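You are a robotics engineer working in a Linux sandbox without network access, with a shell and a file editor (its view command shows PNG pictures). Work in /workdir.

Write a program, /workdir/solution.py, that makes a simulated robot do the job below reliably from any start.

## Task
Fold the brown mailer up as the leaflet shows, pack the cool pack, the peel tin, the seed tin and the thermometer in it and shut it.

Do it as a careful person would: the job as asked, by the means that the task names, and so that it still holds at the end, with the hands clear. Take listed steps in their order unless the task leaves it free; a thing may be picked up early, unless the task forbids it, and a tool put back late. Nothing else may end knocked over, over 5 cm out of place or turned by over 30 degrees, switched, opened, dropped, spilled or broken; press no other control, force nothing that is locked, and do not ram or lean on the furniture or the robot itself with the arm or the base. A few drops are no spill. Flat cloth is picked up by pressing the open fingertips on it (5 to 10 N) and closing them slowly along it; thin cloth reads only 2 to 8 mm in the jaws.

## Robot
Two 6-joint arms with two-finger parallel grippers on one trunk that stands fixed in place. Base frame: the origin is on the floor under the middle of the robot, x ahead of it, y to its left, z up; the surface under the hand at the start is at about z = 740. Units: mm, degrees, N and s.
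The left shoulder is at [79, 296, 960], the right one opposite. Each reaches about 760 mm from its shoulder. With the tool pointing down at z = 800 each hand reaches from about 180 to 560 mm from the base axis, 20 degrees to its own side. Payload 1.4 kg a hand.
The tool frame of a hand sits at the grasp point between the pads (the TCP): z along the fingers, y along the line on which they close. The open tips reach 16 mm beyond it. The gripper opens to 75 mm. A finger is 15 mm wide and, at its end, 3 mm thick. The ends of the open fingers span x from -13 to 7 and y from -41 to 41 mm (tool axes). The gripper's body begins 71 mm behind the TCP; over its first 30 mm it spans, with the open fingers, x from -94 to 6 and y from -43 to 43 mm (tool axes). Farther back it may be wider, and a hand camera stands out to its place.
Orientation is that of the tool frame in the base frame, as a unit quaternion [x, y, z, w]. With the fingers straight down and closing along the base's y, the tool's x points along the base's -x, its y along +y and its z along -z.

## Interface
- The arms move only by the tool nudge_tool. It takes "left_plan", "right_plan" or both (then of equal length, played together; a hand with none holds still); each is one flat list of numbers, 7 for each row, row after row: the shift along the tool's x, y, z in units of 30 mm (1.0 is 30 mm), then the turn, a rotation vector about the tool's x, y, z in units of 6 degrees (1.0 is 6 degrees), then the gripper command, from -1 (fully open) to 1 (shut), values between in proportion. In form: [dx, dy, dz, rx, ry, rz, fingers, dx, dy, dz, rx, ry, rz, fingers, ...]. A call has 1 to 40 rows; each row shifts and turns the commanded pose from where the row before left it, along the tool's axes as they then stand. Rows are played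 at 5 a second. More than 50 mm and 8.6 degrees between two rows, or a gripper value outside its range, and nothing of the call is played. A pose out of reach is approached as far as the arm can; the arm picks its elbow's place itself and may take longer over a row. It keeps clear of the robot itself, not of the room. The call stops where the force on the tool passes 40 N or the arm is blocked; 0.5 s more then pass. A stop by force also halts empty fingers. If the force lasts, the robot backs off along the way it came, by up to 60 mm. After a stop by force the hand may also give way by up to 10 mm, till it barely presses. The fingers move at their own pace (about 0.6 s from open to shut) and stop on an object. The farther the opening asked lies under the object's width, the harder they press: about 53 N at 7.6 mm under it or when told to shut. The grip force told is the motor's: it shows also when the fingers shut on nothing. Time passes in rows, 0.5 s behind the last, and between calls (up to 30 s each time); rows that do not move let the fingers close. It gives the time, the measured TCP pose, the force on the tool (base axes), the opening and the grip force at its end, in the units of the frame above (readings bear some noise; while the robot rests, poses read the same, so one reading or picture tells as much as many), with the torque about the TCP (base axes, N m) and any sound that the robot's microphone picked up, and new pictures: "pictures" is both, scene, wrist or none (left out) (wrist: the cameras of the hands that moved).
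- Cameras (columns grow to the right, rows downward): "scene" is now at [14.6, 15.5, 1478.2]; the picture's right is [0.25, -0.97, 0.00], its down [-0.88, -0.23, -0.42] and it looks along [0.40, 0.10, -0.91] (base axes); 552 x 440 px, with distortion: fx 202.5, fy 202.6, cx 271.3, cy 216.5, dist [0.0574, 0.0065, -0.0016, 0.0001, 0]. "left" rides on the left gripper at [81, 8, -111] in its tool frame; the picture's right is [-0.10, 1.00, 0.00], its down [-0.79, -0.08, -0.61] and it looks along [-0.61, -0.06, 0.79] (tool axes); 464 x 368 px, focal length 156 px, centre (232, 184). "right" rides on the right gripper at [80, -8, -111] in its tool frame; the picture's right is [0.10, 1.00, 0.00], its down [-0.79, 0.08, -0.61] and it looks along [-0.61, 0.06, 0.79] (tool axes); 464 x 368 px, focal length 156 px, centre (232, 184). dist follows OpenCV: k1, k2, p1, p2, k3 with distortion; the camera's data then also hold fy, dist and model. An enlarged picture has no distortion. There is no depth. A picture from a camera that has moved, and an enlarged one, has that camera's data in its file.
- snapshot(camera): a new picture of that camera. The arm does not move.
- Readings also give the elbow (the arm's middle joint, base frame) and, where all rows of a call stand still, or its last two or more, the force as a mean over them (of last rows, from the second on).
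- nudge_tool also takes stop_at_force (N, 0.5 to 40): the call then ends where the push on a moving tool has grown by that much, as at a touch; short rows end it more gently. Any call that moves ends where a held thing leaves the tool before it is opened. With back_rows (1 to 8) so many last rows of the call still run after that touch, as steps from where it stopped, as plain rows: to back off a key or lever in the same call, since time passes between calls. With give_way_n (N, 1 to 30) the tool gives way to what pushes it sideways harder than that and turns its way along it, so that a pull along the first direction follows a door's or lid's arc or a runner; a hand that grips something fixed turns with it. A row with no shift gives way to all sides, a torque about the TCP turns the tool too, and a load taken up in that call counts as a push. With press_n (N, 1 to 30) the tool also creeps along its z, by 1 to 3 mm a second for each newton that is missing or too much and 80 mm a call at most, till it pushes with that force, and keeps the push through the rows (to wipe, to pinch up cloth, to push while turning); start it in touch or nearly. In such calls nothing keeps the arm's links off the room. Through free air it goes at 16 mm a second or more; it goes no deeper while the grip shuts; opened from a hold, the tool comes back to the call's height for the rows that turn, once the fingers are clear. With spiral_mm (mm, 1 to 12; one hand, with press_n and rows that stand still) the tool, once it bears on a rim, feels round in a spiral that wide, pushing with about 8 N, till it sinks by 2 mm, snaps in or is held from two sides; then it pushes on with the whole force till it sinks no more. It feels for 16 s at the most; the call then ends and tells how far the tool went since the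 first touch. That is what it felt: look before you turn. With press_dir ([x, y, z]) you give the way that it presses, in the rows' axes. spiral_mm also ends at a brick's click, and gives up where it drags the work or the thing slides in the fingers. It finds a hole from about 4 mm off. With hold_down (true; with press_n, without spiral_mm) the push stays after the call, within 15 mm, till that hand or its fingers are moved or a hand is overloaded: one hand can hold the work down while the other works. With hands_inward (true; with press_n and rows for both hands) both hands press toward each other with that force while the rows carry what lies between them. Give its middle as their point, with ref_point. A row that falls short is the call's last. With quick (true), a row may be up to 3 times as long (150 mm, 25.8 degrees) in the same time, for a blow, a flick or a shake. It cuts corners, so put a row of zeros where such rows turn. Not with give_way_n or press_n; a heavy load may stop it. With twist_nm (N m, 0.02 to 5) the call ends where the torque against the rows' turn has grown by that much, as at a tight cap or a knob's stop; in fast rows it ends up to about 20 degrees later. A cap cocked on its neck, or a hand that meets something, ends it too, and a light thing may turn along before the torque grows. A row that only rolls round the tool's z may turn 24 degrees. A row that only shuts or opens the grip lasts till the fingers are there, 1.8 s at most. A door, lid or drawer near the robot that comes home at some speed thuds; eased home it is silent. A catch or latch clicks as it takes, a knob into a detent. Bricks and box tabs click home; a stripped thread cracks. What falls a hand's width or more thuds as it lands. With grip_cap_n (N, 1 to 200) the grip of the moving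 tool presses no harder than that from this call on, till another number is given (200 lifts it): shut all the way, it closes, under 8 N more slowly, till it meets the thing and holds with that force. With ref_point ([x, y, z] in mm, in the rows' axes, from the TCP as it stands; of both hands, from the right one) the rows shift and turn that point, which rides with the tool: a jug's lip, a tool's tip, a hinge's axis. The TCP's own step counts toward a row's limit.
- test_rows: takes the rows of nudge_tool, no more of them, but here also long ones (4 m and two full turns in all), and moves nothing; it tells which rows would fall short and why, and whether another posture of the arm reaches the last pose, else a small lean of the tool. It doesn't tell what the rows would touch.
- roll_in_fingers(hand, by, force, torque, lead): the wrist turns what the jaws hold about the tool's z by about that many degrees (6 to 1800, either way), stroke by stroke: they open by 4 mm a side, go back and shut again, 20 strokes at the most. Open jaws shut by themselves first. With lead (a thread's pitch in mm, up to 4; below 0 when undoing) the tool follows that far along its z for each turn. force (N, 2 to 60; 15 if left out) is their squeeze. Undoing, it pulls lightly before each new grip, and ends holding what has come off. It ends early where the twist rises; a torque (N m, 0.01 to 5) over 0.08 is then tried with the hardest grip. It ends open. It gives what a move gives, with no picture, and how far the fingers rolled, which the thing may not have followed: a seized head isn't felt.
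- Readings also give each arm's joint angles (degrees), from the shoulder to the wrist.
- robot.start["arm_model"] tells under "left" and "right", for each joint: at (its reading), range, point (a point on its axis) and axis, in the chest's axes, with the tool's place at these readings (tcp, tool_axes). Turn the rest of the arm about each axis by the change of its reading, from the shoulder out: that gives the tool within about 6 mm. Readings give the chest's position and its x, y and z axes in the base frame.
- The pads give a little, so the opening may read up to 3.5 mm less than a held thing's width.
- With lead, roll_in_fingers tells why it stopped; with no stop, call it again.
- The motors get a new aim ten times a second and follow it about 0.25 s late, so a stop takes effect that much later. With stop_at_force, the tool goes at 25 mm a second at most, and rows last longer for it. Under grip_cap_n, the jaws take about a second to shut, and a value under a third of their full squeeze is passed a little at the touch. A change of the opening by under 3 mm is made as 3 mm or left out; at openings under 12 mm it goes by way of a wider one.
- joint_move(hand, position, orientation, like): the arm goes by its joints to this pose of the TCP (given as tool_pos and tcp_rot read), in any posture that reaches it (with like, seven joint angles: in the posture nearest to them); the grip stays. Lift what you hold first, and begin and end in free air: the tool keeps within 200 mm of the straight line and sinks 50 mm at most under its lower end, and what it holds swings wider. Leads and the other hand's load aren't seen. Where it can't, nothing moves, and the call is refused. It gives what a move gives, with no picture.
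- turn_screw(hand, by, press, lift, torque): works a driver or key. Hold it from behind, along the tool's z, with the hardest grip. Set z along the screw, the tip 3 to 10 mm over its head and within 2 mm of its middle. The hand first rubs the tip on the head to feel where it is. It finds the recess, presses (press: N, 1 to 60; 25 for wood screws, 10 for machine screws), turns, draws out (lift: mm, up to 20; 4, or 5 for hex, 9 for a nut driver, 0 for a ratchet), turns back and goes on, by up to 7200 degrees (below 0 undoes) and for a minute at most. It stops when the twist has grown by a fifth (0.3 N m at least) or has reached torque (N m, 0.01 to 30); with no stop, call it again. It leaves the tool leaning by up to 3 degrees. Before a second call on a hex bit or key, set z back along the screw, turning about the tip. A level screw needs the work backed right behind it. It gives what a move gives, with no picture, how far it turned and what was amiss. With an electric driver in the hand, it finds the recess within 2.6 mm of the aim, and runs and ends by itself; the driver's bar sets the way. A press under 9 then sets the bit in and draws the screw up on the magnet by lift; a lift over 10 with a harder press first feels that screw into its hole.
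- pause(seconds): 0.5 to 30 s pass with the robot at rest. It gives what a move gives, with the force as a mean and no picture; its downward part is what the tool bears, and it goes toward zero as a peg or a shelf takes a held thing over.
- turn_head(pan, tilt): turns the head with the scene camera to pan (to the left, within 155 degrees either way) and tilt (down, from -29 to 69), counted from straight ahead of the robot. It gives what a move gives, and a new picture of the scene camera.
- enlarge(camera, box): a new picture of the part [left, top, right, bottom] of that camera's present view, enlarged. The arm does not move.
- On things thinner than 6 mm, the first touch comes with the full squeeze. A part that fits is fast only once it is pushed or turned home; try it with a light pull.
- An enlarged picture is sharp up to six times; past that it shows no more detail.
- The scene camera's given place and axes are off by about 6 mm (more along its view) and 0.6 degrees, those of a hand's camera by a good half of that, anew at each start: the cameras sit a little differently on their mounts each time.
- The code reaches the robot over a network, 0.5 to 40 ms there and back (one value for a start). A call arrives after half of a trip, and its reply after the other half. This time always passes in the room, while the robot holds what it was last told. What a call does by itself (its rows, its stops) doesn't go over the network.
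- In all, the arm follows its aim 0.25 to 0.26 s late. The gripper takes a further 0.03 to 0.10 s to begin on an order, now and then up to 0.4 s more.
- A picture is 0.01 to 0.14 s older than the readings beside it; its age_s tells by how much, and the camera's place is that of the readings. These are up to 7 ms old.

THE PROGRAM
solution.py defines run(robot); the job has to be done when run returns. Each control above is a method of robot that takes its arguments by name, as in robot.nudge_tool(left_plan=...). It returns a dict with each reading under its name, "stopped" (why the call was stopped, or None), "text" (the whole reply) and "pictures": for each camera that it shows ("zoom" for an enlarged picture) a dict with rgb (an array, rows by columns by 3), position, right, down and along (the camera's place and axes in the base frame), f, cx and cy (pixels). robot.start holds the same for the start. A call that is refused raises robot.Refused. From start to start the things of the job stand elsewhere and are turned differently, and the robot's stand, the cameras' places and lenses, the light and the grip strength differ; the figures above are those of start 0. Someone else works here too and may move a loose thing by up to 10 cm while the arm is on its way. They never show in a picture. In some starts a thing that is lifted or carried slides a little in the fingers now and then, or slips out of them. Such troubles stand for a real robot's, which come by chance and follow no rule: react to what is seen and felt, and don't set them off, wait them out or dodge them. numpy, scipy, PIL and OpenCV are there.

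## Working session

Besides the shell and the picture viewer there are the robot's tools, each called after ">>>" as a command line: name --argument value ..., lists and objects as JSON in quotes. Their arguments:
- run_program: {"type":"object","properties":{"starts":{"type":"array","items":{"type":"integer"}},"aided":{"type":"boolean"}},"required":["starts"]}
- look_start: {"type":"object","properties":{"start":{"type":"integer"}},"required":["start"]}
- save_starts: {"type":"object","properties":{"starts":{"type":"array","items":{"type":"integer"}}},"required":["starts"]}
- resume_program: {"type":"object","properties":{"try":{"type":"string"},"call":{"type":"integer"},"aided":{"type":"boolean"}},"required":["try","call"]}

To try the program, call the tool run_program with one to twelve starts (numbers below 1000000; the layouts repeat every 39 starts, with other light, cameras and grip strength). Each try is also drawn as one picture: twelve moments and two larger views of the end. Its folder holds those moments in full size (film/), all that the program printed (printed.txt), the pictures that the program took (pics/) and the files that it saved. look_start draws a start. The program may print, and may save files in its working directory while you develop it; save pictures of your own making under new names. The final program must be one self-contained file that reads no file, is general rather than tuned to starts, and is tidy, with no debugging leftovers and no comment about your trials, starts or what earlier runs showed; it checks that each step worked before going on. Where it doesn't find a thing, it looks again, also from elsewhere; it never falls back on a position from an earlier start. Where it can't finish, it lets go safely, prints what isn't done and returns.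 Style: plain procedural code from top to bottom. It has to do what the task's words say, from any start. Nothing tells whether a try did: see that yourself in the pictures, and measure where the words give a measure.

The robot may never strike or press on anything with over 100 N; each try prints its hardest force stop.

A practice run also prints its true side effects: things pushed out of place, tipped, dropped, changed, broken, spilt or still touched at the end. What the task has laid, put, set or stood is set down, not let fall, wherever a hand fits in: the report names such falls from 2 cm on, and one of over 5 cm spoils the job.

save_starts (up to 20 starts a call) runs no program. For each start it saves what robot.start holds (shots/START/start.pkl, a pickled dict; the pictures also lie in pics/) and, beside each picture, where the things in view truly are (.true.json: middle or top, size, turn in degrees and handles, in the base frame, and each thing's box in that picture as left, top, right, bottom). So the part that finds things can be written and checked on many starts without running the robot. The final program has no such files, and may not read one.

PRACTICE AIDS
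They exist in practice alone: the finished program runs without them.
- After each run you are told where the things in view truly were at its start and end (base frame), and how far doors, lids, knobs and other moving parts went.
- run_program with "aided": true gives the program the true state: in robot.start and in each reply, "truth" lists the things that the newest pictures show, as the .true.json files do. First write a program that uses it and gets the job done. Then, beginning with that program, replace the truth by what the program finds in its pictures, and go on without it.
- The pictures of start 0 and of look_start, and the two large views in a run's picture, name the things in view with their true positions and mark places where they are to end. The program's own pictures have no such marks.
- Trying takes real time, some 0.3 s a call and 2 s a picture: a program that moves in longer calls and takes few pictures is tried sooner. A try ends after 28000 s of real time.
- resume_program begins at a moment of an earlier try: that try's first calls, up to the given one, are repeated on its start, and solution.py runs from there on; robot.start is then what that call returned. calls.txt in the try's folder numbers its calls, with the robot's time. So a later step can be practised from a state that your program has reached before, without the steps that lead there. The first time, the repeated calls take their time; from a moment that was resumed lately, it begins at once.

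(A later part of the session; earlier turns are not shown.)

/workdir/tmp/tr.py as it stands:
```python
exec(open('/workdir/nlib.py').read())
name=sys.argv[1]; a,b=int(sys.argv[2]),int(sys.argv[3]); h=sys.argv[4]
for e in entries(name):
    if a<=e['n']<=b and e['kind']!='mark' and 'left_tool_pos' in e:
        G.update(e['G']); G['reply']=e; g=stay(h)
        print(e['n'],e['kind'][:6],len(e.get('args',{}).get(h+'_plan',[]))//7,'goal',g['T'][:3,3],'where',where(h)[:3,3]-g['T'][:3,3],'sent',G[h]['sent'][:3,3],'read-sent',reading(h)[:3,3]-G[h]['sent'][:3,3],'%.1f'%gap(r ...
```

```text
truly, at the end (base frame, mm): brown mailer middle [407.0, 9.0, 741.0], turned -90.0 degrees; brown mailer left wall top middle [407.0, 100.0, 799.0], turned to 93.2 degrees (shut 90.0, open 0.0); brown mailer left front ear middle [375.0, 99.0, 770.0], turned to 89.5 degrees (shut 90.0, open 0.0); brown mailer left outer wall middle [407.0, 103.0, 771.0], turned to 89.5 degrees (shut 90.0, open 0.0); brown mailer right wall top middle [408.0, -81.0, 799.0], turned to 91.8 degrees (shut 90.0, open 0.0); brown mailer left inner wall middle [407.0, 96.0, 771.0], turned to 86.1 degrees (shut 90.0, open 0.0); brown mailer right front ear middle [376.0, -81.0, 770.0], turned to 89.5 degrees (shut 90.0, open 0.0); brown mailer left lid wing middle [407.0, 89.0, 776.0], turned to 96.1 degrees (shut 90.0, open 0.0); brown mailer right outer wall middle [408.0, -84.0, 771.0], turned to 89.5 degrees (shut 90.0, open 0.0); brown mailer right inner wall middle [408.0, -77.0, 771.0], turned to 87.5 degrees (shut 90.0, open 0.0); brown mailer right lid wing middle [408.0, -71.0, 776.0], turned to 94.8 degrees (shut 90.0, open 0.0); brown mailer front wall middle [351.0, 9.0, 770.0], turned to 89.1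 degrees (shut 90.0, open 0.0); brown mailer tuck flap middle [354.0, 9.0, 769.0], turned to 88.5 degrees (shut 90.0, open 0.0); brown mailer lid middle [408.0, 9.0, 797.0], turned to 91.1 degrees (shut 90.0, open 0.0); brown mailer back wall middle [463.0, 10.0, 771.0], turned to 91.3 degrees (shut 90.0, open 0.0)
truly, parts that move: brown mailer left front ear turns from 90 (shut) to 0 (open) degrees: -0 at the start, -25.6 to 149.5 on the way, 89.5 at the end; brown mailer left wall top turns from 90 (shut) to 0 (open) degrees: 0 at the start, -0.6 to 99.4 on the way, 93.2 at the end; brown mailer left outer wall turns from 90 (shut) to 0 (open) degrees: -0 at the start, -0.1 to 90.5 on the way, 89.5 at the end; brown mailer left inner wall turns from 90 (shut) to 0 (open) degrees: 0 at the start, -0.1 to 110 on the way, 86.1 at the end; brown mailer front wall turns from 90 (shut) to 0 (open) degrees: 0 at the start, 0 to 145.5 on the way, 89.1 at the end; brown mailer left back ear turns from 90 (shut) to 0 (open) degrees: 0 at the start, -27.8 to 144.4 on the way, 89.5 at the end; brown mailer back wall turns from 90 (shut) to 0 (open) degrees: -0 at the start, -0.2 to 147.9 on the way, 91.3 at the end; brown mailer right front ear turns from 90 (shut) to 0 (open) degrees: -0 at the start, -25.6 to 146.8 on the way, 89.5 at the end
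111 AGAIN sliding the blank into place
119 AGAIN sliding the blank into place
127 AGAIN sliding the blank into place
231 STOPPED stopped in row 18 (left hand): the force on the tool passed its limit at 40 N (t
293 STOPPED stopped in row 1 (right hand): the force on the tool passed its limit at 40 N (t
293 FAILED lifting the right inner wall stopped in row 1 (right hand): the force on the tool passed its limit at 40 N (the readings are from after the stop); the commanded pose is now the measured one
299 AGAIN lifting the right inner wall
335 STOPPED stopped in row 7 (right hand): the held thing left the tool; the commanded pose 
382 STOPPED stopped in row 7 (left hand): the held thing left the tool; the commanded pose i
The mailer is folded, packed and shut.

start 33: the program ran to its end; ended at 1003 s after 529 calls; force stops 0; side effects: none; picture: runs/111_start33/film.png
truly, at the start (base frame, mm): brown mailer middle [364.0, 3.0, 741.0], turned -61.0 degrees; cool pack middle [349.0, 340.0, 749.0], turned 132.0 degrees; brown mailer inside top [368.0, 5.0, 743.0], turned -61.0 degrees; peel tin middle [480.0, 272.0, 749.0], turned 42.0 degrees; seed tin middle [432.0, -391.0, 749.0], turned -26.0 degrees; thermometer middle [279.0, -261.0, 748.0], turned -115.0 degrees; brown mailer right front ear middle [346.0, -138.0, 741.0], turned to -0.0 degrees (shut 90.0, open 0.0); brown mailer front wall middle [290.0, -38.0, 741.0], turned to 0.0 degrees (shut 90.0, open 0.0); brown mailer right outer wall middle [424.0, -104.0, 741.0], turned to -0.0 degrees (shut 90.0, open 0.0); brown mailer right wall top middle [439.0, -132.0, 741.0], turned to 0.0 degrees (shut 90.0, open 0.0); brown mailer left wall top middle [289.0, 138.0, 741.0],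 turned to 0.0 degrees (shut 90.0, open 0.0); brown mailer left inner wall middle [273.0, 166.0, 741.0], turned to 0.0 degrees (shut 90.0, open 0.0); brown mailer left outer wall middle [305.0, 110.0, 741.0], turned to -0.0 degrees (shut 90.0, open 0.0); brown mailer right inner wall middle [455.0, -160.0, 741.0], turned to 0.0 degrees (shut 90.0, open 0.0); brown mailer left back ear middle [382.0, 144.0, 741.0], turned to 0.0 degrees (shut 90.0, open 0.0); brown mailer left front ear middle [235.0, 62.0, 741.0], turned to -0.0 degrees (shut 90.0, open 0.0)
truly, at the end (base frame, mm): brown mailer middle [411.0, -3.0, 741.0], turned -90.0 degrees; brown mailer left wall top middle [410.0, 87.0, 799.0], turned to 92.7 degrees (shut 90.0, open 0.0); brown mailer right wall top middle [411.0, -93.0, 799.0], turned to 91.4 degrees (shut 90.0, open 0.0); brown mailer left front ear middle [378.0, 87.0, 770.0], turned to 89.5 degrees (shut 90.0, open 0.0); brown mailer right front ear middle [379.0, -93.0, 770.0], turned to 89.5 degrees (shut 90.0, open 0.0); brown mailer left outer wall middle [410.0, 91.0, 771.0], turned to 89.5 degrees (shut 90.0, open 0.0); brown mailer right outer wall middle [411.0, -96.0, 771.0], turned to 89.5 degrees (shut 90.0, open 0.0); brown mailer left inner wall middle [410.0, 84.0, 771.0], turned to 86.6 degrees (shut 90.0, open 0.0); brown mailer right inner wall middle [411.0, -89.0, 771.0], turned to 87.9 degrees (shut 90.0, open 0.0); brown mailer left lid wing middle [410.0, 77.0, 776.0], turned to 96.0 degrees (shut 90.0, open 0.0); brown mailer right lid wing middle [412.0, -82.0, 776.0], turned to 96.0 degrees (shut 90.0, open 0.0); brown mailer front wall middle [354.0, -3.0, 770.0], turned to 89.1 degrees (shut 90.0, open 0.0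); brown mailer tuck flap middle [357.0, -3.0, 769.0], turned to 88.5 degrees (shut 90.0, open 0.0); brown mailer lid middle [411.0, -3.0, 797.0], turned to 91.1 degrees (shut 90.0, open 0.0); brown mailer back wall middle [466.0, -2.0, 771.0], turned to 91.3 degrees (shut 90.0, open 0.0)
truly, parts that move: brown mailer right front ear turns from 90 (shut) to 0 (open) degrees: -0 at the start, -40.8 to 147.2 on the way, 89.5 at the end; brown mailer front wall turns from 90 (shut) to 0 (open) degrees: 0 at the start, -0.1 to 149.9 on the way, 89.1 at the end; brown mailer right outer wall turns from 90 (shut) to 0 (open) degrees: -0 at the start, -0.2 to 90.4 on the way, 89.5 at the end; brown mailer right wall top turns from 90 (shut) to 0 (open) degrees: 0 at the start, -0.1 to 93.4 on the way, 91.4 at the end; brown mailer left wall top turns from 90 (shut) to 0 (open) degrees: 0 at the start, -0.3 to 99.4 on the way, 92.7 at the end; brown mailer left inner wall turns from 90 (shut) to 0 (open) degrees: 0 at the start, 0 to 110.8 on the way, 86.6 at the end; brown mailer left outer wall turns from 90 (shut) to 0 (open) degrees: -0 at the start, -0.2 to 90.5 on the way, 89.5 at the end; brown mailer right inner wall turns from 90 (shut) to 0 (open) degrees: 0 at the start, 0 to 111.4 on the way, 87.9 at the end
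106 AGAIN sliding the blank into place
174 STOPPED stopped in row 6 (left hand): the held thing left the tool; the commanded pose i
305 STOPPED stopped in row 4 (right hand): the held thing left the tool; the commanded pose 
307 STOPPED stopped in row 7 (right hand): the held thing left the tool; the commanded pose 
353 STOPPED stopped in row 8 (left hand): the held thing left the tool; the commanded pose i
477 STOPPED stopped in row 9 (left hand): the held thing left the tool; the commanded pose i
The mailer is folded, packed and shut.

start 34: the program ran to its end; ended at 1051 s after 546 calls; force stops 1, the hardest at 40 N; side effects: none; picture: runs/111_start34/film.png
truly, at the start (base frame, mm): brown mailer middle [318.0, -15.0, 741.0], turned -111.0 degrees; cool pack middle [283.0, 240.0, 749.0], turned -22.0 degrees; brown mailer inside top [322.0, -17.0, 743.0], turned -111.0 degrees; peel tin middle [424.0, 304.0, 749.0], turned -179.0 degrees; seed tin middle [316.0, -283.0, 749.0], turned -93.0 degrees; thermometer middle [381.0, -286.0, 748.0], turned -93.0 degrees; brown mailer right back ear middle [357.0, -152.0, 741.0], turned to 0.0 degrees (shut 90.0, open 0.0); brown mailer left inner wall middle [384.0, 160.0, 741.0], turned to 0.0 degrees (shut 90.0, open 0.0); brown mailer left wall top middle [372.0, 130.0, 741.0], turned to 0.0 degrees (shut 90.0, open 0.0); brown mailer left outer wall middle [361.0, 100.0, 741.0], turned to -0.0 degrees (shut 90.0, open 0.0); brown mailer right lid wing middle [441.0, -172.0, 741.0], turned to 0.0 degrees (shut 90.0, open 0.0); brown mailer right outer wall middle [275.0, -130.0, 741.0], turned to -0.0 degrees (shut 90.0, open 0.0); brown mailer left front ear middle [280.0, 122.0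, 741.0], turned to -0.0 degrees (shut 90.0, open 0.0); brown mailer right wall top middle [264.0, -160.0, 741.0], turned to 0.0 degrees (shut 90.0, open 0.0); brown mailer right inner wall middle [253.0, -190.0, 741.0], turned to 0.0 degrees (shut 90.0, open 0.0); brown mailer back wall middle [398.0, -45.0, 741.0], turned to -0.0 degrees (shut 90.0, open 0.0)
truly, at the end (base frame, mm): brown mailer middle [410.0, -1.0, 741.0], turned -90.0 degrees; brown mailer right wall top middle [410.0, -91.0, 800.0], turned to 82.8 degrees (shut 90.0, open 0.0); brown mailer right front ear middle [378.0, -91.0, 770.0], turned to 89.5 degrees (shut 90.0, open 0.0); brown mailer left wall top middle [410.0, 90.0, 799.0], turned to 92.7 degrees (shut 90.0, open 0.0); brown mailer left front ear middle [378.0, 90.0, 770.0], turned to 89.5 degrees (shut 90.0, open 0.0); brown mailer right outer wall middle [410.0, -94.0, 771.0], turned to 89.6 degrees (shut 90.0, open 0.0); brown mailer left outer wall middle [410.0, 93.0, 771.0], turned to 89.5 degrees (shut 90.0, open 0.0); brown mailer right inner wall middle [410.0, -87.0, 772.0], turned to 96.4 degrees (shut 90.0, open 0.0); brown mailer left inner wall middle [410.0, 86.0, 771.0], turned to 86.5 degrees (shut 90.0, open 0.0); brown mailer right lid wing middle [410.0, -80.0, 776.0], turned to 96.0 degrees (shut 90.0, open 0.0); brown mailer left lid wing middle [410.0, 79.0, 776.0], turned to 95.7 degrees (shut 90.0, open 0.0); brown mailer front wall middle [353.0, -1.0, 770.0], turned to 89.2 degrees (shut 90.0, open 0.0); brown mailer tuck flap middle [356.0, -1.0, 769.0], turned to 88.4 degrees (shut 90.0, open 0.0); brown mailer lid middle [410.0, -1.0, 797.0], turned to 91.1 degrees (shut 90.0, open 0.0); brown mailer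 back wall middle [466.0, 0.0, 771.0], turned to 91.3 degrees (shut 90.0, open 0.0)
truly, parts that move: brown mailer right back ear turns from 90 (shut) to 0 (open) degrees: 0 at the start, -28.8 to 141.2 on the way, 89.5 at the end; brown mailer left inner wall turns from 90 (shut) to 0 (open) degrees: 0 at the start, 0 to 110.5 on the way, 86.5 at the end; brown mailer left wall top turns from 90 (shut) to 0 (open) degrees: 0 at the start, -0.5 to 99.4 on the way, 92.7 at the end; brown mailer left outer wall turns from 90 (shut) to 0 (open) degrees: -0 at the start, -0.2 to 90.5 on the way, 89.5 at the end; brown mailer right lid wing turns from 90 (shut) to 0 (open) degrees: 0 at the start, 0 to 162.4 on the way, 96 at the end; brown mailer right outer wall turns from 90 (shut) to 0 (open) degrees: -0 at the start, -0.2 to 90.4 on the way, 89.6 at the end; brown mailer left front ear turns from 90 (shut) to 0 (open) degrees: -0 at the start, -47.5 to 151.7 on the way, 89.5 at the end; brown mailer right wall top turns from 90 (shut) to 0 (open) degrees: 0 at the start, -0.3 to 85 on the way, 82.8 at the end
126 AGAIN sliding the blank into place
193 STOPPED stopped in row 6 (right hand): the held thing left the tool; the commanded pose 
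293 STOPPED stopped in row 1 (right hand): the force on the tool passed its limit at 40 N (t
293 FAILED lifting the right inner wall stopped in row 1 (right hand): the force on the tool passed its limit at 40 N (the readings are from after the stop); the commanded pose is now the measured one
299 AGAIN lifting the right inner wall
The mailer is folded, packed and shut.

start 35: the program ran to its end; ended at 1000 s after 514 calls; force stops 1, the hardest at 40 N; side effects: none; picture: runs/111_start35/film.png
truly, at the start (base frame, mm): brown mailer middle [347.0, -10.0, 741.0], turned -124.0 degrees; cool pack middle [319.0, 382.0, 749.0], turned 167.0 degrees; brown mailer inside top [350.0, -13.0, 743.0], turned -124.0 degrees; peel tin middle [420.0, 293.0, 749.0], turned 29.0 degrees; seed tin middle [322.0, -259.0, 749.0], turned 170.0 degrees; thermometer middle [452.0, -304.0, 748.0], turned -173.0 degrees; brown mailer left front ear middle [341.0, 132.0, 741.0], turned to -0.0 degrees (shut 90.0, open 0.0); brown mailer front wall middle [276.0, 37.0, 741.0], turned to 0.0 degrees (shut 90.0, open 0.0); brown mailer left outer wall middle [415.0, 91.0, 741.0], turned to -0.0 degrees (shut 90.0, open 0.0); brown mailer right outer wall middle [278.0, -112.0, 741.0], turned to -0.0 degrees (shut 90.0, open 0.0); brown mailer right wall top middle [260.0, -139.0, 741.0], turned to 0.0 degrees (shut 90.0, open 0.0); brown mailer left wall top middle [433.0, 118.0, 741.0], turned to 0.0 degrees (shut 90.0, open 0.0); brown mailer right front ear middle [212.0, -58.0, 741.0], turned to -0.0 degrees (shut 90.0, open 0.0); brown mailer right inner wall middle [242.0, -165.0, 741.0], turned to 0.0 degrees (shut 90.0, open 0.0); brown mailer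 left inner wall middle [451.0, 144.0, 741.0], turned to 0.0 degrees (shut 90.0, open 0.0); brown mailer right back ear middle [352.0, -153.0, 741.0], turned to 0.0 degrees (shut 90.0, open 0.0)
truly, at the end (base frame, mm): brown mailer middle [385.0, 4.0, 741.0], turned -87.0 degrees; brown mailer right wall top middle [389.0, -87.0, 799.0], turned to 91.8 degrees (shut 90.0, open 0.0); brown mailer left wall top middle [381.0, 94.0, 799.0], turned to 92.7 degrees (shut 90.0, open 0.0); brown mailer right front ear middle [357.0, -88.0, 770.0], turned to 89.5 degrees (shut 90.0, open 0.0); brown mailer left front ear middle [349.0, 92.0, 770.0], turned to 89.5 degrees (shut 90.0, open 0.0); brown mailer right outer wall middle [389.0, -90.0, 771.0], turned to 89.5 degrees (shut 90.0, open 0.0); brown mailer left outer wall middle [381.0, 97.0, 771.0], turned to 89.5 degrees (shut 90.0, open 0.0); brown mailer right inner wall middle [389.0, -83.0, 771.0], turned to 87.5 degrees (shut 90.0, open 0.0); brown mailer left inner wall middle [381.0, 90.0, 771.0], turned to 86.5 degrees (shut 90.0, open 0.0); brown mailer right lid wing middle [389.0, -76.0, 776.0], turned to 96.1 degrees (shut 90.0, open 0.0); brown mailer left lid wing middle [381.0, 83.0, 776.0], turned to 96.8 degrees (shut 90.0, open 0.0); brown mailer front wall middle [328.0, 1.0, 770.0], turned to 89.1 degrees (shut 90.0, open 0.0); brown mailer tuck flap middle [331.0, 1.0, 769.0], turned to 88.5 degrees (shut 90.0, open 0.0); brown mailer lid middle [385.0, 4.0, 797.0], turned to 91.1 degrees (shut 90.0, open 0.0); brown mailer back wall middle [441.0, 6.0, 771.0], turned to 91.3 degrees (shut 90.0, open 0.0)
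truly, parts that move: brown mailer left front ear turns from 90 (shut) to 0 (open) degrees: -0 at the start, -27.9 to 150.2 on the way, 89.5 at the end; brown mailer front wall turns from 90 (shut) to 0 (open) degrees: 0 at the start, 0 to 146.7 on the way, 89.1 at the end; brown mailer left outer wall turns from 90 (shut) to 0 (open) degrees: -0 at the start, -0.2 to 90.4 on the way, 89.5 at the end; brown mailer right outer wall turns from 90 (shut) to 0 (open) degrees: -0 at the start, -0.1 to 90.6 on the way, 89.5 at the end; brown mailer right wall top turns from 90 (shut) to 0 (open) degrees: 0 at the start, -1.3 to 94 on the way, 91.8 at the end; brown mailer left wall top turns from 90 (shut) to 0 (open) degrees: 0 at the start, -1.3 to 99.3 on the way, 92.7 at the end; brown mailer right front ear turns from 90 (shut) to 0 (open) degrees: -0 at the start, -27.9 to 146 on the way, 89.5 at the end; brown mailer right inner wall turns from 90 (shut) to 0 (open) degrees: 0 at the start, -0.1 to 110.7 on the way, 87.5 at the end
208 STOPPED stopped in row 10 (right hand): the force on the tool passed its limit at 40 N (
299 STOPPED stopped in row 7 (right hand): the held thing left the tool; the commanded pose 
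300 STOPPED stopped in row 4 (right hand): the held thing left the tool; the commanded pose 
344 STOPPED stopped in row 8 (left hand): the held thing left the tool; the commanded pose i
The mailer is folded, packed and shut.

start 36: the program ran to its end; ended at 1154 s after 604 calls; force stops 1, the hardest at 40 N; side effects: none; picture: runs/111_start36/film.png
truly, at the start (base frame, mm): brown mailer middle [339.0, 85.0, 741.0], turned 132.0 degrees; cool pack middle [418.0, 430.0, 749.0], turned -39.0 degrees; brown mailer inside top [336.0, 83.0, 743.0], turned 132.0 degrees; peel tin middle [375.0, 343.0, 749.0], turned -175.0 degrees; seed tin middle [435.0, -315.0, 749.0], turned 71.0 degrees; thermometer middle [432.0, -232.0, 748.0], turned -71.0 degrees; brown mailer right front ear middle [325.0, 227.0, 741.0], turned to -0.0 degrees (shut 90.0, open 0.0); brown mailer right wall top middle [235.0, 200.0, 741.0], turned to 0.0 degrees (shut 90.0, open 0.0); brown mailer right outer wall middle [257.0, 176.0, 741.0], turned to -0.0 degrees (shut 90.0, open 0.0); brown mailer right inner wall middle [214.0, 224.0, 741.0], turned to 0.0 degrees (shut 90.0, open 0.0); brown mailer front wall middle [402.0, 143.0, 741.0], turned to 0.0 degrees (shut 90.0, open 0.0); brown mailer left lid wing middle [282.0, -106.0, 741.0], turned to 0.0 degrees (shut 90.0, open 0.0); brown mailer lid middle [214.0, -28.0, 741.0], turned to -0.0 degrees (shut 90.0, open 0.0); brown mailer left back ear middle [354.0, -56.0, 741.0], turned to 0.0 degrees (shut 90.0, open 0.0); brown mailer back wall middle [276.0, 28.0, 741.0], turned to -0.0 degrees (shut 90.0, open 0.0); brown mailer right back ear middle [200.0, 114.0, 741.0], turned to 0.0 degrees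 (shut 90.0, open 0.0)
truly, at the end (base frame, mm): brown mailer middle [418.0, 13.0, 741.0], turned -87.0 degrees; brown mailer left wall top middle [414.0, 104.0, 799.0], turned to 92.7 degrees (shut 90.0, open 0.0); brown mailer left front ear middle [382.0, 102.0, 770.0], turned to 89.5 degrees (shut 90.0, open 0.0); brown mailer left outer wall middle [414.0, 107.0, 771.0], turned to 89.5 degrees (shut 90.0, open 0.0); brown mailer right front ear middle [391.0, -78.0, 770.0], turned to 89.5 degrees (shut 90.0, open 0.0); brown mailer right wall top middle [423.0, -77.0, 799.0], turned to 91.9 degrees (shut 90.0, open 0.0); brown mailer left inner wall middle [414.0, 100.0, 771.0], turned to 86.5 degrees (shut 90.0, open 0.0); brown mailer left lid wing middle [415.0, 94.0, 776.0], turned to 94.3 degrees (shut 90.0, open 0.0); brown mailer right outer wall middle [423.0, -80.0, 771.0], turned to 89.5 degrees (shut 90.0, open 0.0); brown mailer right inner wall middle [423.0, -73.0, 771.0], turned to 87.3 degrees (shut 90.0, open 0.0); brown mailer right lid wing middle [422.0, -66.0, 776.0], turned to 96.7 degrees (shut 90.0, open 0.0); brown mailer front wall middle [362.0, 11.0, 770.0], turned to 89.1 degrees (shut 90.0, open 0.0); brown mailer tuck flap middle [365.0, 11.0, 769.0], turned to 88.4 degrees (shut 90.0, open 0.0); brown mailer lid middle [419.0, 13.0, 797.0], turned to 91.1 degrees (shut 90.0, open 0.0); brown mailer back wall middle [474.0, 16.0, 771.0], turned to 91.3 degrees (shut 90.0, open 0.0)
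truly, parts that move: brown mailer right front ear turns from 90 (shut) to 0 (open) degrees: -0 at the start, -32.3 to 145.5 on the way, 89.5 at the end; brown mailer right wall top turns from 90 (shut) to 0 (open) degrees: 0 at the start, -0.3 to 94 on the way, 91.9 at the end; brown mailer right outer wall turns from 90 (shut) to 0 (open) degrees: -0 at the start, -0.2 to 90.5 on the way, 89.5 at the end; brown mailer right inner wall turns from 90 (shut) to 0 (open) degrees: 0 at the start, -0.1 to 110.9 on the way, 87.3 at the end; brown mailer front wall turns from 90 (shut) to 0 (open) degrees: 0 at the start, 0 to 148 on the way, 89.1 at the end; brown mailer left lid wing turns from 90 (shut) to 0 (open) degrees: 0 at the start, -7 to 159.1 on the way, 94.3 at the end; brown mailer lid turns from 90 (shut) to 0 (open) degrees: -0 at the start, -49.9 to 91.1 on the way, 91.1 at the end; brown mailer left back ear turns from 90 (shut) to 0 (open) degrees: 0 at the start, -27.9 to 142.4 on the way, 89.5 at the end
116 AGAIN sliding the blank into place
124 AGAIN sliding the blank into place
132 AGAIN sliding the blank into place
140 AGAIN sliding the blank into place
148 AGAIN sliding the blank into place
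156 AGAIN sliding the blank into place
213 AGAIN lifting the front wall
338 STOPPED stopped in row 1 (right hand): the force on the tool passed its limit at 40 N (t
338 FAILED lifting the right inner wall stopped in row 1 (right hand): the force on the tool passed its limit at 40 N (the readings are from after the stop); the commanded pose is now the measured one
344 AGAIN lifting the right inner wall
379 STOPPED stopped in row 4 (right hand): the held thing left the tool; the commanded pose 
381 STOPPED stopped in row 8 (right hand): the held thing left the tool; the commanded pose 
427 STOPPED stopped in row 7 (left hand): the held thing left the tool; the commanded pose i
428 STOPPED stopped in row 2 (left hand): the held thing left the tool; the commanded pose i
429 STOPPED stopped in row 5 (left hand): the held thing left the tool; the commanded pose i
The mailer is folded, packed and shut.
```

```bash
cd /workdir; awk '$1>=345 && $1<=405' runs/111_start31/say.txt | cut -c1-170 | sed 's/  */ /g; s/np.float64//g'; python3 tmp/tr.py 111_start31 354 372 left | cut -c1-200
```

```text
351 look [424. 14. -76.] err [-7.4 -5.9 -0.4] tilt 0 front:91 back:89 lid:-25 feL:76/90 oL:89/90 tL:84/85 iL:94/94
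351 MARK packing the cool pack t=696
352 cool pack [594. 398. 88. 0.] true [598.0, 411.0, 749.0] 89.0 0
352 grip cool pack ('left', (76.0), -12, 40, 75)
354 near [-3.5 1.4 0. ] 1.69
356 holds l [-334.5 252.3 11.2] miss [ 0.7 -0.2 -1.3] F [0.6 0.2 2.9] w 50.3 ff 31.0
359 in hand [-19.6 -2.7] 1.05 49.6
360 down l [-31.3 28.2 15.5] miss [0.7 3.5 1.7] F [ 0.2 -2.4 5.8] w 49.6 ff 27.9
366 COVER -0.66
371 look [ 342. -195. -10.] err [-9.5 -7.8 -0.4] tilt 0 front:91/89 back:89 lid:-25 tuck:17 feR:82/90 beR:83/90 oR:88/90 tR:84/92 iR:94/87 feL:76/90 beL:83 oL:89/90 tL:8
372 cool pack [450. 51. 14. 0.] true [463.0, 59.0, 749.0] 14.0 0
372 AGAIN packing the cool pack
372 grip cool pack ('right', (13.8), 0, 25, 75)
374 near [0. 4. 9.] 0.44
374 FAILED packing the cool pack the thing is no longer there
382 COVER 0.77
382 look [268. -85. -47.] err [-80.5 36.2 -61.4] tilt 68 front:91/89 back:89/90 lid:-25 tuck:17/22 feR:82/90 beR:83 oR:88 tR:84 iR:94/87 feL:76/90 beL:83/90 oL:89/90 tL:
383 cool pack score 1.05
383 cool pack [463. 72. 109. 0.] true [463.0, 59.0, 749.0] 14.0 0
383 AGAIN packing the cool pack
383 grip cool pack None
383 grip cool pack ('left', (289.0), 0, 30, 75)
385 near [-10.6 -18. -94.8] 1.39
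387 holds l [ 23.1 229.9 11.1] miss [ 0.5 0.1 -1.4] F [3.9 0.7 4. ] w 49.6 ff 26.4
387 TILTED left 6
387 TILTED left 12
390 in hand [ 4. -0.1] 1.67 49.6
391 down l [-335.8 445.6 9.8] miss [-0.7 -2.4 -1.2] F [-0.9 -0.7 6.6] w 49.6 ff 26.2
397 COVER 0.66
402 COVER 0.72
402 look [298. -59. -27.] err [-82.5 -5.1 -78.4] tilt 63 front:91/90 back:89 lid:-25 tuck:17/22 feR:82 beR:83 oR:88 tR:84 iR:94 feL:76/90 beL:83/90 oL:89/90 tL:84/85 iL:
403 cool pack [372. 460. -1. 0.] true [377.0, 465.0, 749.0] 0.0 0
403 AGAIN packing the cool pack
403 grip cool pack None
403 grip cool pack ('left', (-1.0), 0, 30, 75)
405 near [-12. 3.1 0.2] 1.72Traceback (most recent call last):
  File "/workdir/tmp/tr.py", line 6, in <module>
    print(e['n'],e['kind'][:6],len(e.get('args',{}).get(h+'_plan',[]))//7,'goal',g['T'][:3,3],'where',where(h)[:3,3]-g['T'][:3,3],'sent',G[h]['sent'][:3,3],'read-sent',reading(h)[:3,3]-G[h]['sent'][:3,3],'%.1f'%gap(reading(h),G[h]['sent'])[1],'F',np.array(e[h+'_contact_force']),'w',e[h+'_grip_width'],'adrift',G[h]['adrift'], 'q',inverse(h,reading(h))[0].round(), (e['stopped'] or '')[:30])
                                                                                                                                                                                                                                                                                                                       ~~~~^^^^^^^^^^
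KeyError: 'adrift'
```

```bash
cd /workdir && wc -l src/*.py && cat src/a_base.py src/b_mailer.py src/c_arm.py
```

```text
   77 src/a_base.py
   99 src/b_mailer.py
  289 src/c_arm.py
  216 src/d_sight.py
  104 src/e_calibrate.py
  218 src/f_things.py
  207 src/g_blank.py
  115 src/h_sides.py
  161 src/i_lid.py
  146 src/z_run.py
 1632 total
"""Folds the brown mailer up, packs the four things in it and shuts it."""
import re
from contextlib import suppress

import cv2
import numpy as np
from numpy.linalg import inv, norm
from scipy.ndimage import map_coordinates
from scipy.optimize import least_squares
from scipy.spatial.transform import Rotation

G = {}  # what is known of the robot, the mailer and the things
UP = np.array([0, 0, 1.0])


class Stopped(Exception):
    """A move was cut short, or did not have its effect; the step is to be tried again."""


class Unfinished(Exception):
    """A step cannot be brought off."""


# ---------------------------------------------------------------- geometry

def sn(deg):
    return np.sin(np.radians(deg))


def cs(deg):
    return np.cos(np.radians(deg))


def azimuth(v):
    return np.degrees(np.arctan2(v[1], v[0]))


def wrapped(deg, period=360):
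    return (deg + period / 2) % period - period / 2


def rot(axis, deg):
    x, y, z = np.asarray(axis, float) / norm(axis)
    K = np.array([[0, -z, y], [z, 0, -x], [-y, x, 0]])
    return np.eye(3) + sn(deg) * K + (1 - cs(deg)) * K @ K


def rotvec(R):
    return Rotation.from_matrix(R).as_rotvec()


def pose(R, p):
    T = np.eye(4)
    T[:3, :3], T[:3, 3] = R, p
    return T


def shift(p):
    return pose(np.eye(3), p)


def twist(x):
    return pose(Rotation.from_rotvec(x[3:]).as_matrix(), x[:3])


def xf(T, points):
    return np.asarray(points, float) @ T[:3, :3].T + T[:3, 3]


def between(A, B, t):
    turn = Rotation.from_rotvec(t * rotvec(A[:3, :3].T @ B[:3, :3])).as_matrix()
    return pose(A[:3, :3] @ turn, A[:3, 3] + t * (B[:3, 3] - A[:3, 3]))


def gap(A, B):
    """How many millimetres and degrees two poses lie apart."""
    return np.array([norm(A[:3, 3] - B[:3, 3]), np.degrees(norm(rotvec(A[:3, :3].T @ B[:3, :3])))])


# ---------------------------------------------------------------- the mailer
# Its frame: origin on the table under the middle of its floor, u to the right, v toward the lid.

TABLE = 740.0
CARD = 2.8
MIDDLE = np.array([0, 60, CARD])  # of the flat blank


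def mirrored(points, su=-1, sv=1):
    return [(su * u, sv * v) for u, v in points]


def rect(u0, u1, v0, v1):
    return [(u0, v0), (u1, v0), (u1, v1), (u0, v1)]


def both_halves(points):
    return points + mirrored(points)[::-1]


NOTCH = [(2, -104), (7.4, -107), (10.5, -114.5)]
EAR = [(90, 60), (138, 60), (141.7, 63.3), (141.7, 96.3), (117, 110.5), (90, 112.3)]
WING = [(82.2, 117.5), (93, 120), (104, 126.5), (117, 141), (131, 163.5), (131, 200.5), (82.2, 217.5)]
TUCK = [(77.2, 224), (77.2, 254.5), (75.5, 263), (70.8, 270), (63.6, 274.8), (55.2, 276.5)]
INNER = [(158.1, -54.2), (213.5, -51), (213.5, 51), (158.1, 54.2)]

# panel: the panel that it hangs on, a point of their crease, the way out from the crease, the outline when flat
PANELS = {'floor': (None, None, None, rect(-93.2, 93.2, -56.5, 56.5)),
          'front': ('floor', (0, -56.5), (0, -1), both_halves(NOTCH + [(90, -114.5), (90, -56.5)])),
          'back': ('floor', (0, 56.5), (0, 1), rect(-90, 90, 56.5, 114.4)),
          'lid': ('back', (0, 114.4), (0, 1), rect(-82.2, 82.2, 114.4, 224)),
          'tuck': ('lid', (0, 224), (0, 1), both_halves(TUCK))}
END = {1: ' right', -1: ' left'}
for s, end in END.items():
    PANELS['front ear' + end] = ('front', (90 * s, 0), (s, 0), mirrored(EAR, s, -1))
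    PANELS['back ear' + end] = ('back', (90 * s, 0), (s, 0), mirrored(EAR, s))
    PANELS['outer' + end] = ('floor', (93.2 * s, 0), (s, 0), rect(93.2 * s, 151.3 * s, -57.7, 57.7))
    PANELS['top' + end] = ('outer' + end, (151.3 * s, 0), (s, 0), rect(151.3 * s, 158.1 * s, -54.5, 54.5))
    PANELS['inner' + end] = ('top' + end, (158.1 * s, 0), (s, 0), mirrored(INNER, s))
    PANELS['wing' + end] = ('lid', (82.2 * s, 0), (s, 0), mirrored(WING, s))


def flat(x, y, yaw):
    return pose(rot(UP, yaw), [x, y, TABLE])


def place_of(B):
    return np.array([B[0, 3], B[1, 3], np.degrees(np.arctan2(B[1, 0], B[0, 0]))])


def fold(name):
    """The angle of a panel's crease, as last seen."""
    return G['folds'].get(name, 0)


def frames(folds):
    """For each panel, where its points of the flat blank go when the creases are folded by these angles."""
    F = {'floor': np.eye(4)}
    for name, (parent, c, out, _) in PANELS.items():
        if parent:
            R, c = rot([out[1], -out[0], 0], folds.get(name, 0)), np.array([*c, CARD / 2])
            F[name] = F[parent] @ pose(R, c - R @ c)
    return F


def panel_map():
    """The flat blank in half millimetres, each panel filled with its number, from 1 on."""
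    image = np.zeros((1200, 1200), np.uint8)
    for i, panel in enumerate(PANELS.values()):
        cv2.fillPoly(image, [np.round(np.array(panel[3]) * 2 + 600).astype(np.int32)], i + 1)
    return image


PANEL_MAP = panel_map()


def panel_at(uv):
    k = np.clip(uv * 2 + 600.5, 0, 1199).astype(int)
    return PANEL_MAP[k[..., 1], k[..., 0]]


def edge_points():
    """Points along the panels' edges: place, way out, panel, and how far it is to the next piece of card."""
    rows = []
    for i, panel in enumerate(PANELS.values()):
        corners = np.array(panel[3], float)
        for a, b in zip(corners, np.roll(corners, -1, 0)):
            n = max(1, round(norm(b - a) / 4))
            out = np.array([b[1] - a[1], a[0] - b[0]]) / norm(b - a)
            out *= -1 if panel_at((a + b) / 2 + 1.5 * out) == i + 1 else 1
            for p in a + np.outer((np.arange(n) + .5) / n, b - a):
                rows.append([*p, *out, i, next((d for d in range(1, 9) if panel_at(p + d * out)), 9)])
    rows = np.array(rows)
    return rows[:, :2], rows[:, 2:4], rows[:, 4].astype(int), rows[:, 5]


EDGE, EDGE_OUT, EDGE_PANEL, EDGE_GAP = edge_points()


# ---------------------------------------------------------------- the arms

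SIDE = {'left': 1, 'right': -1}
OTHER = {'left': 'right', 'right': 'left'}
TIP = np.array([0, 0, 16.0])
LIMITS = np.array([[-148, 173], [-88, 118], [2, 175], [-88, 88], [2, 178], [-118, 118]])
STIFFNESS = np.array([200, 330, 250, 27, 30, 10]) * np.pi / 180  # N m per degree
PLAY = np.array([.12, .3, .12, .55, .6, .55])  # degrees by which friction makes a joint trail
SAG = np.array([0, .02, .13, .55, .7, 1.0])  # degrees per N m of weight that the readings do not show
MASSES = np.array([0, 1.4, 1.0, .45, .4, .7])
MOUNT = {'left': twist(np.array([80.45, 7.72, -111.41, -.496, -.5476, 1.6018])),
         'right': twist(np.array([80.48, -7.76, -110.64, -.5337, -.4833, 1.4155]))}
HAND_CORNERS = np.array([(x, y, z) for y in (-30, 30) for x, z in
                         ((6, 16), (-92, -56), (-94, -101), (97, -96), (97, -130), (-80, -200), (-8, -200))])


def forward(hand, q):
    """The tool's pose, and a point and the direction of each joint's axis."""
    s = SIDE[hand]
    points = np.array([[60, 300 * s, 919], [80, 300 * s, 960], [80, 300 * s, 1224],
                       [20, 300 * s, 1469], [-19.5, 300 * s, 1543], [20, 300 * s, 1543]])
    joints = np.array([[0, 0, -s], [0, 1, 0], [0, 1, 0], [0, 1, 0], [-s, 0, 0], [0, 1, 0]])
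    T, P, A = np.eye(4), [], []
    for point, joint, angle in zip(points, joints, q):
        P.append(xf(T, point))
        A.append(T[:3, :3] @ joint)
        R = rot(joint, angle)
        T = T @ pose(R, point - R @ point)
    return T @ pose([[1, 0, 0], [0, 0, -s], [0, s, 0]], [64, 133.7 * s, 1543]), np.array(P), np.array(A)


def inverse(hand, T):
    """The joint angles, elbow up, and how far they are from their limits: below 0 is out of reach."""
    s, x, z = SIDE[hand], T[:3, 0], T[:3, 2]
    wrist = T[:3, 3] - 166.3 * z - 44 * x - [60, 300 * s, 960]
    q1 = azimuth(wrist)
    out, across = np.array([cs(q1), sn(q1), 0]), np.array([-sn(q1), cs(q1), 0])
    pitch = azimuth([z[2], z @ out]) % 360
    r, h = wrist @ out - 20 - 74 * sn(pitch), wrist[2] - 74 * cs(pitch)
    upper, fore = 264, np.hypot(245, 60)
    bend = np.degrees(np.arccos(np.clip((r * r + h * h - upper ** 2 - fore ** 2) / (2 * upper * fore), -1, 1)))
    q2 = azimuth([h, r]) - azimuth([upper + fore * cs(bend), fore * sn(bend)])
    q3 = bend + azimuth([245, 60])
    q5 = np.degrees(np.arccos(np.clip(-s * (z @ across), -1, 1)))
    axis5 = out * cs(pitch) - UP * sn(pitch)
    q = np.array([-s * q1, q2, q3, pitch - q2 - q3, q5, azimuth([axis5 @ x, -s * (np.cross(axis5, x) @ z)])])
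    return q, min((q - LIMITS[:, 0]).min(), (LIMITS[:, 1] - q).min(), (upper + fore - 12 - np.hypot(r, h)) / 2)


def room(hand, T):
    """How far a pose is from the arm's limits and from the robot's own stand; below 0 it cannot be taken."""
    P = xf(T, HAND_CORNERS)
    return min(inverse(hand, T)[1], np.maximum(P[:, 0] - 167, P[:, 2] - 885).min() / 2)


def weight_torques(hand, q):
    T, P, A = forward(hand, q)
    centres = np.array([P[0], (P[1] + P[2]) / 2, (P[2] + P[3]) / 2, P[4], P[5], xf(T, [-35, 0, -100])])
    return np.array([np.cross(9.8e-3 * MASSES[j:] @ (centres[j:] - P[j]), -UP) @ A[j] for j in range(6)])


def joint_errors(errors, torques):
    """An arm's errors: six joint offsets, six of its camera's mount, six additions to the sag, three of its shoulder."""
    return errors[:6] + (SAG + errors[12:18]) * torques


def true_pose(hand, errors, q, torques):
    return shift(errors[18:]) @ forward(hand, q + joint_errors(errors, torques))[0]


def mount(hand, errors):
    return MOUNT[hand] @ twist(np.r_[errors[6:9], np.radians(errors[9:12])])


def reading(hand):
    return pose(Rotation.from_quat(G['reply'][hand + '_tcp_rot']).as_matrix(), G['reply'][hand + '_tool_pos'])


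def joints_for(hand, T):
    """The joint readings at which the hand truly has that pose."""
    errors = G[hand]['errors']
    q = inverse(hand, shift(-errors[18:]) @ T)[0]
    return q - joint_errors(errors, weight_torques(hand, q))


def where(hand):
    """The hand's true pose."""
    q = inverse(hand, reading(hand))[0]
    return true_pose(hand, G[hand]['errors'], q, weight_torques(hand, q))


def width(hand):
    return G['reply'][hand + '_grip_width']


# ---------------------------------------------------------------- moving
# A goal holds a hand's pose T, the point of the tool that does the work, the force F there and the opening w.

def call(name, **arguments):
    try:
        reply = getattr(G['robot'], name)(**arguments)
    except G['robot'].Refused as why:
        for hand in SIDE:
            take_stock(hand)
        raise Stopped(why) from None
    if 'left_tool_pos' in reply:
        G['reply'] = reply
    dbg(log(name, reply, args=arguments))
    return reply


def axes(z, x):
    """Tool axes with the fingers along z and the camera's side as near to x as can be."""
    z = np.array(z, float) / norm(z)
    x = x - z * (z @ x)
    return np.array([x / norm(x), np.cross(z, x) / norm(x), z]).T


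def aim(lean, toward):
    """Fingers leant from straight down toward an azimuth, the camera trailing."""
    return rot(UP, toward) @ rot([0, -1, 0], lean) @ np.diag([-1, 1, -1])


def lowest(R):
    """The lowest point of the shut fingertips."""
    corners = np.array([(x, y, 16) for x in (-6, 6.5) for y in (-3, 3)])
    return corners[corners @ R[2] < (corners @ R[2]).min() + 1].mean(0)


def goal(R, p, point=TIP, F=(0, 0, 0), w=0):
    point = np.array(point, float)
    return dict(T=pose(R, p - R @ point), point=point, F=np.array(F, float), w=w)


def moved(g, T):
    return dict(g, T=T @ g['T'], F=T[:3, :3] @ g['F'])


def at_mailer(*arguments, **named):
    """A goal given in the mailer's frame."""
    return moved(goal(*arguments, **named), G['B'])


def stay(hand, **changes):
    return dict(G[hand]['goal'], **changes)


def drawn_back(g, mm, up=0):
    return dict(moved(g, shift(up * UP - mm * g['T'][:3, 2])), F=np.zeros(3))


def take_stock(hand):
    """After a stop the robot aims the hand at where it is."""
    G[hand].update(goal=stay(hand, T=where(hand), F=np.zeros(3)), sent=reading(hand), q=inverse(hand, reading(hand))[0])


def in_reach(hand, g):
    """The goal, tilted about its working point by the least that brings it within the arm's range."""
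    p = xf(g['T'], g['point'])

    def spare(T):
        return min(room(hand, T) + 2, room(hand, forward(hand, joints_for(hand, T))[0]))

    for tilt in range(0, 41, 2):
        turns = [rot([cs(a), sn(a), 0], tilt) for a in range(0, 360 if tilt else 1, 45)]
        T = max((pose(R, p - R @ p) @ g['T'] for R in turns), key=spare)
        if spare(T) > 2:
            dbg(tilt and say('TILTED', hand, tilt))
            return dict(g, T=T)
    raise Stopped('out of reach')


def blend(hand, a, b, t, by_joints):
    g = {k: a[k] + t * (b[k] - a[k]) for k in ('point', 'F', 'w')}
    if by_joints and t < 1:
        qa, qb = inverse(hand, a['T'])[0], inverse(hand, b['T'])[0]
        return in_reach(hand, dict(g, T=forward(hand, qa + t * (qb - qa))[0]))
    return dict(g, T=between(a['T'] @ shift(a['point']), b['T'] @ shift(b['point']), t) @ shift(-g['point']))


def command(hand, g):
    """The pose to ask for so that the goal comes true, in spite of the joints' errors, softness and friction."""
    arm, q = G[hand], joints_for(hand, g['T'])
    T, P, A = forward(hand, q)
    torques = (np.cross((xf(T, g['point']) - P) / 1e3, g['F']) * A).sum(1)
    arm.update(trailing=np.clip(arm['trailing'] + (q - arm['q']) / .4, -1, 1), q=q)
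    return forward(hand, q + torques / STIFFNESS + PLAY * arm['trailing'])[0]


def rows_to(goals, mm, deg, by_joints):
    """The rows that take each hand from its last goal to the one given."""
    rows = {hand: [] for hand in goals}
    steps = max(max(*gap(stay(h)['T'], g['T']) / (mm, deg), norm(g['F'] - stay(h)['F']) / 8, 1) for h, g in goals.items())
    for t in np.linspace(0, 1, int(np.ceil(steps)) + 1)[1:]:
        now = {h: blend(h, stay(h), g, t, by_joints) for h, g in goals.items()}
        asked = {h: command(h, g) for h, g in now.items()}
        parts = int(max(max(gap(G[h]['sent'], T) / (48, 8.4)) for h, T in asked.items())) + 1
        for h, T in asked.items():
            poses = [between(G[h]['sent'], T, k / parts) for k in range(parts + 1)]
            for D in (inv(A) @ B for A, B in zip(poses, poses[1:])):
                rows[h].append([*D[:3, 3] / 30, *np.degrees(rotvec(D[:3, :3])) / 6, np.clip(1 - now[h]['w'] / 37.5, -1, 1)])
            G[h]['sent'] = T
    for h, g in goals.items():
        G[h]['goal'] = g
    return rows


def drive(ways, mm=30, deg=7, settle=0, by_joints=False, carrying=False, jolts=0, **options):
    """Takes the hands through their goals together, so many mm and degrees a row.

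    Raises Stopped at a stop; but it goes on where card merely leaves the fingers, and after so many jolts.
    """
    ways = {h: [in_reach(h, g) for g in (way if isinstance(way, list) else [way])] for h, way in ways.items()}
    pressing = {h: stay(h) for h in SIDE if h not in ways and norm(stay(h)['F'])}
    rows, ends = {h: [] for h in ways}, []
    for i in range(max(map(len, ways.values()))):
        for h, more in rows_to({h: way[min(i, len(way) - 1)] for h, way in ways.items()}, mm, deg, by_joints).items():
            rows[h] += more
        ends.append(len(rows[h]))
    rows = {h: r + [[0] * 6 + r[-1][6:]] * settle for h, r in rows.items()}
    for first in range(0, ends[-1] + settle, 40):
        reply = call('nudge_tool', **{h + '_plan': np.ravel(r[first:first + 40]).tolist() for h, r in rows.items()}, **options)
        why = reply['stopped'] or ''
        short = [h for h in ways if h + ' hand out of reach' in reply['text']]
        for h in SIDE if why else short:
            take_stock(h)
        row = re.search(r'row (\d+)', why)
        if 'left the tool' in why and not carrying or why and jolts > 0:
            done = np.searchsorted(ends, first + int(row[1])) if row else len(ends)
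            rest = {h: way[min(done, len(way) - 1):] for h, way in ways.items()}
            return drive({**rest, **pressing}, mm, deg, settle, by_joints, jolts=jolts - 1, **options)
        if why or short:
            raise Stopped(why or 'out of reach')


def travel(ways, **options):
    drive(ways, 42, 7.5, by_joints=True, **options)


def bear(hand, newtons):
    """Corrects the hand's height until it presses down that hard; returns by how much."""
    total = 0
    for _ in range(2):
        excess = G['reply'][hand + '_contact_force'][2] - newtons
        if abs(excess) > 3.5:
            rise = np.clip(excess / 2.2, -5, 5)
            drive({hand: moved(stay(hand), shift(rise * UP))})
            total += rise
    return total


def above(g, height):
    """The goal with the fingertips lifted to that height over the table."""
    return dict(moved(g, shift((TABLE + height - xf(g['T'], TIP)[2]) * UP)), F=np.zeros(3))


def home(hand, w=75, out=310):
    return goal(aim(20, (out - 390) * .44 * SIDE[hand]), [295, out * SIDE[hand], 890], w=w)


def go_home(*hands, out=310):
    """Takes the hands out of the head camera's view of the work."""
    travel({h: home(h, stay(h)['w'], out) for h in hands or SIDE})
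    for h in hands or SIDE:  # rows add up from the robot's own aim, which stops and shortfalls change: set it anew
        T = G[h]['sent']
        call('joint_move', hand=h, position=T[:3, 3].tolist(), like=G['reply'][h + '_joint angles'],
             orientation=Rotation.from_matrix(T[:3, :3]).as_quat().tolist())


def withdraw():
    """After a mishap: lets go, and draws the hands back and up and home; tells whether they got there."""
    low = [h for h in SIDE if gap(stay(h)['T'], home(h)['T'])[0] > 60]
    for h in low:
        with suppress(Stopped):
            drive({h: stay(h, F=np.zeros(3), w=max(width(h) + 12, stay(h)['w']) if width(h) > 1 else 0)}, grip_cap_n=200)
    for back, up, apart in (60, 15, 0), (60, 15, 8), (20, 70, 20), (0, 120, 40):
        for h in list(low):
            with suppress(Stopped):
                g = moved(drawn_back(stay(h), back, up), shift([0, apart * SIDE[h], 0]))
                drive({h: [g, above(g, max(150, xf(g['T'], TIP)[2] - TABLE))]})
                low.remove(h)
        with suppress(Stopped):
            if not low:
                go_home()
                return True
        low = low or list(SIDE)
    return False
```

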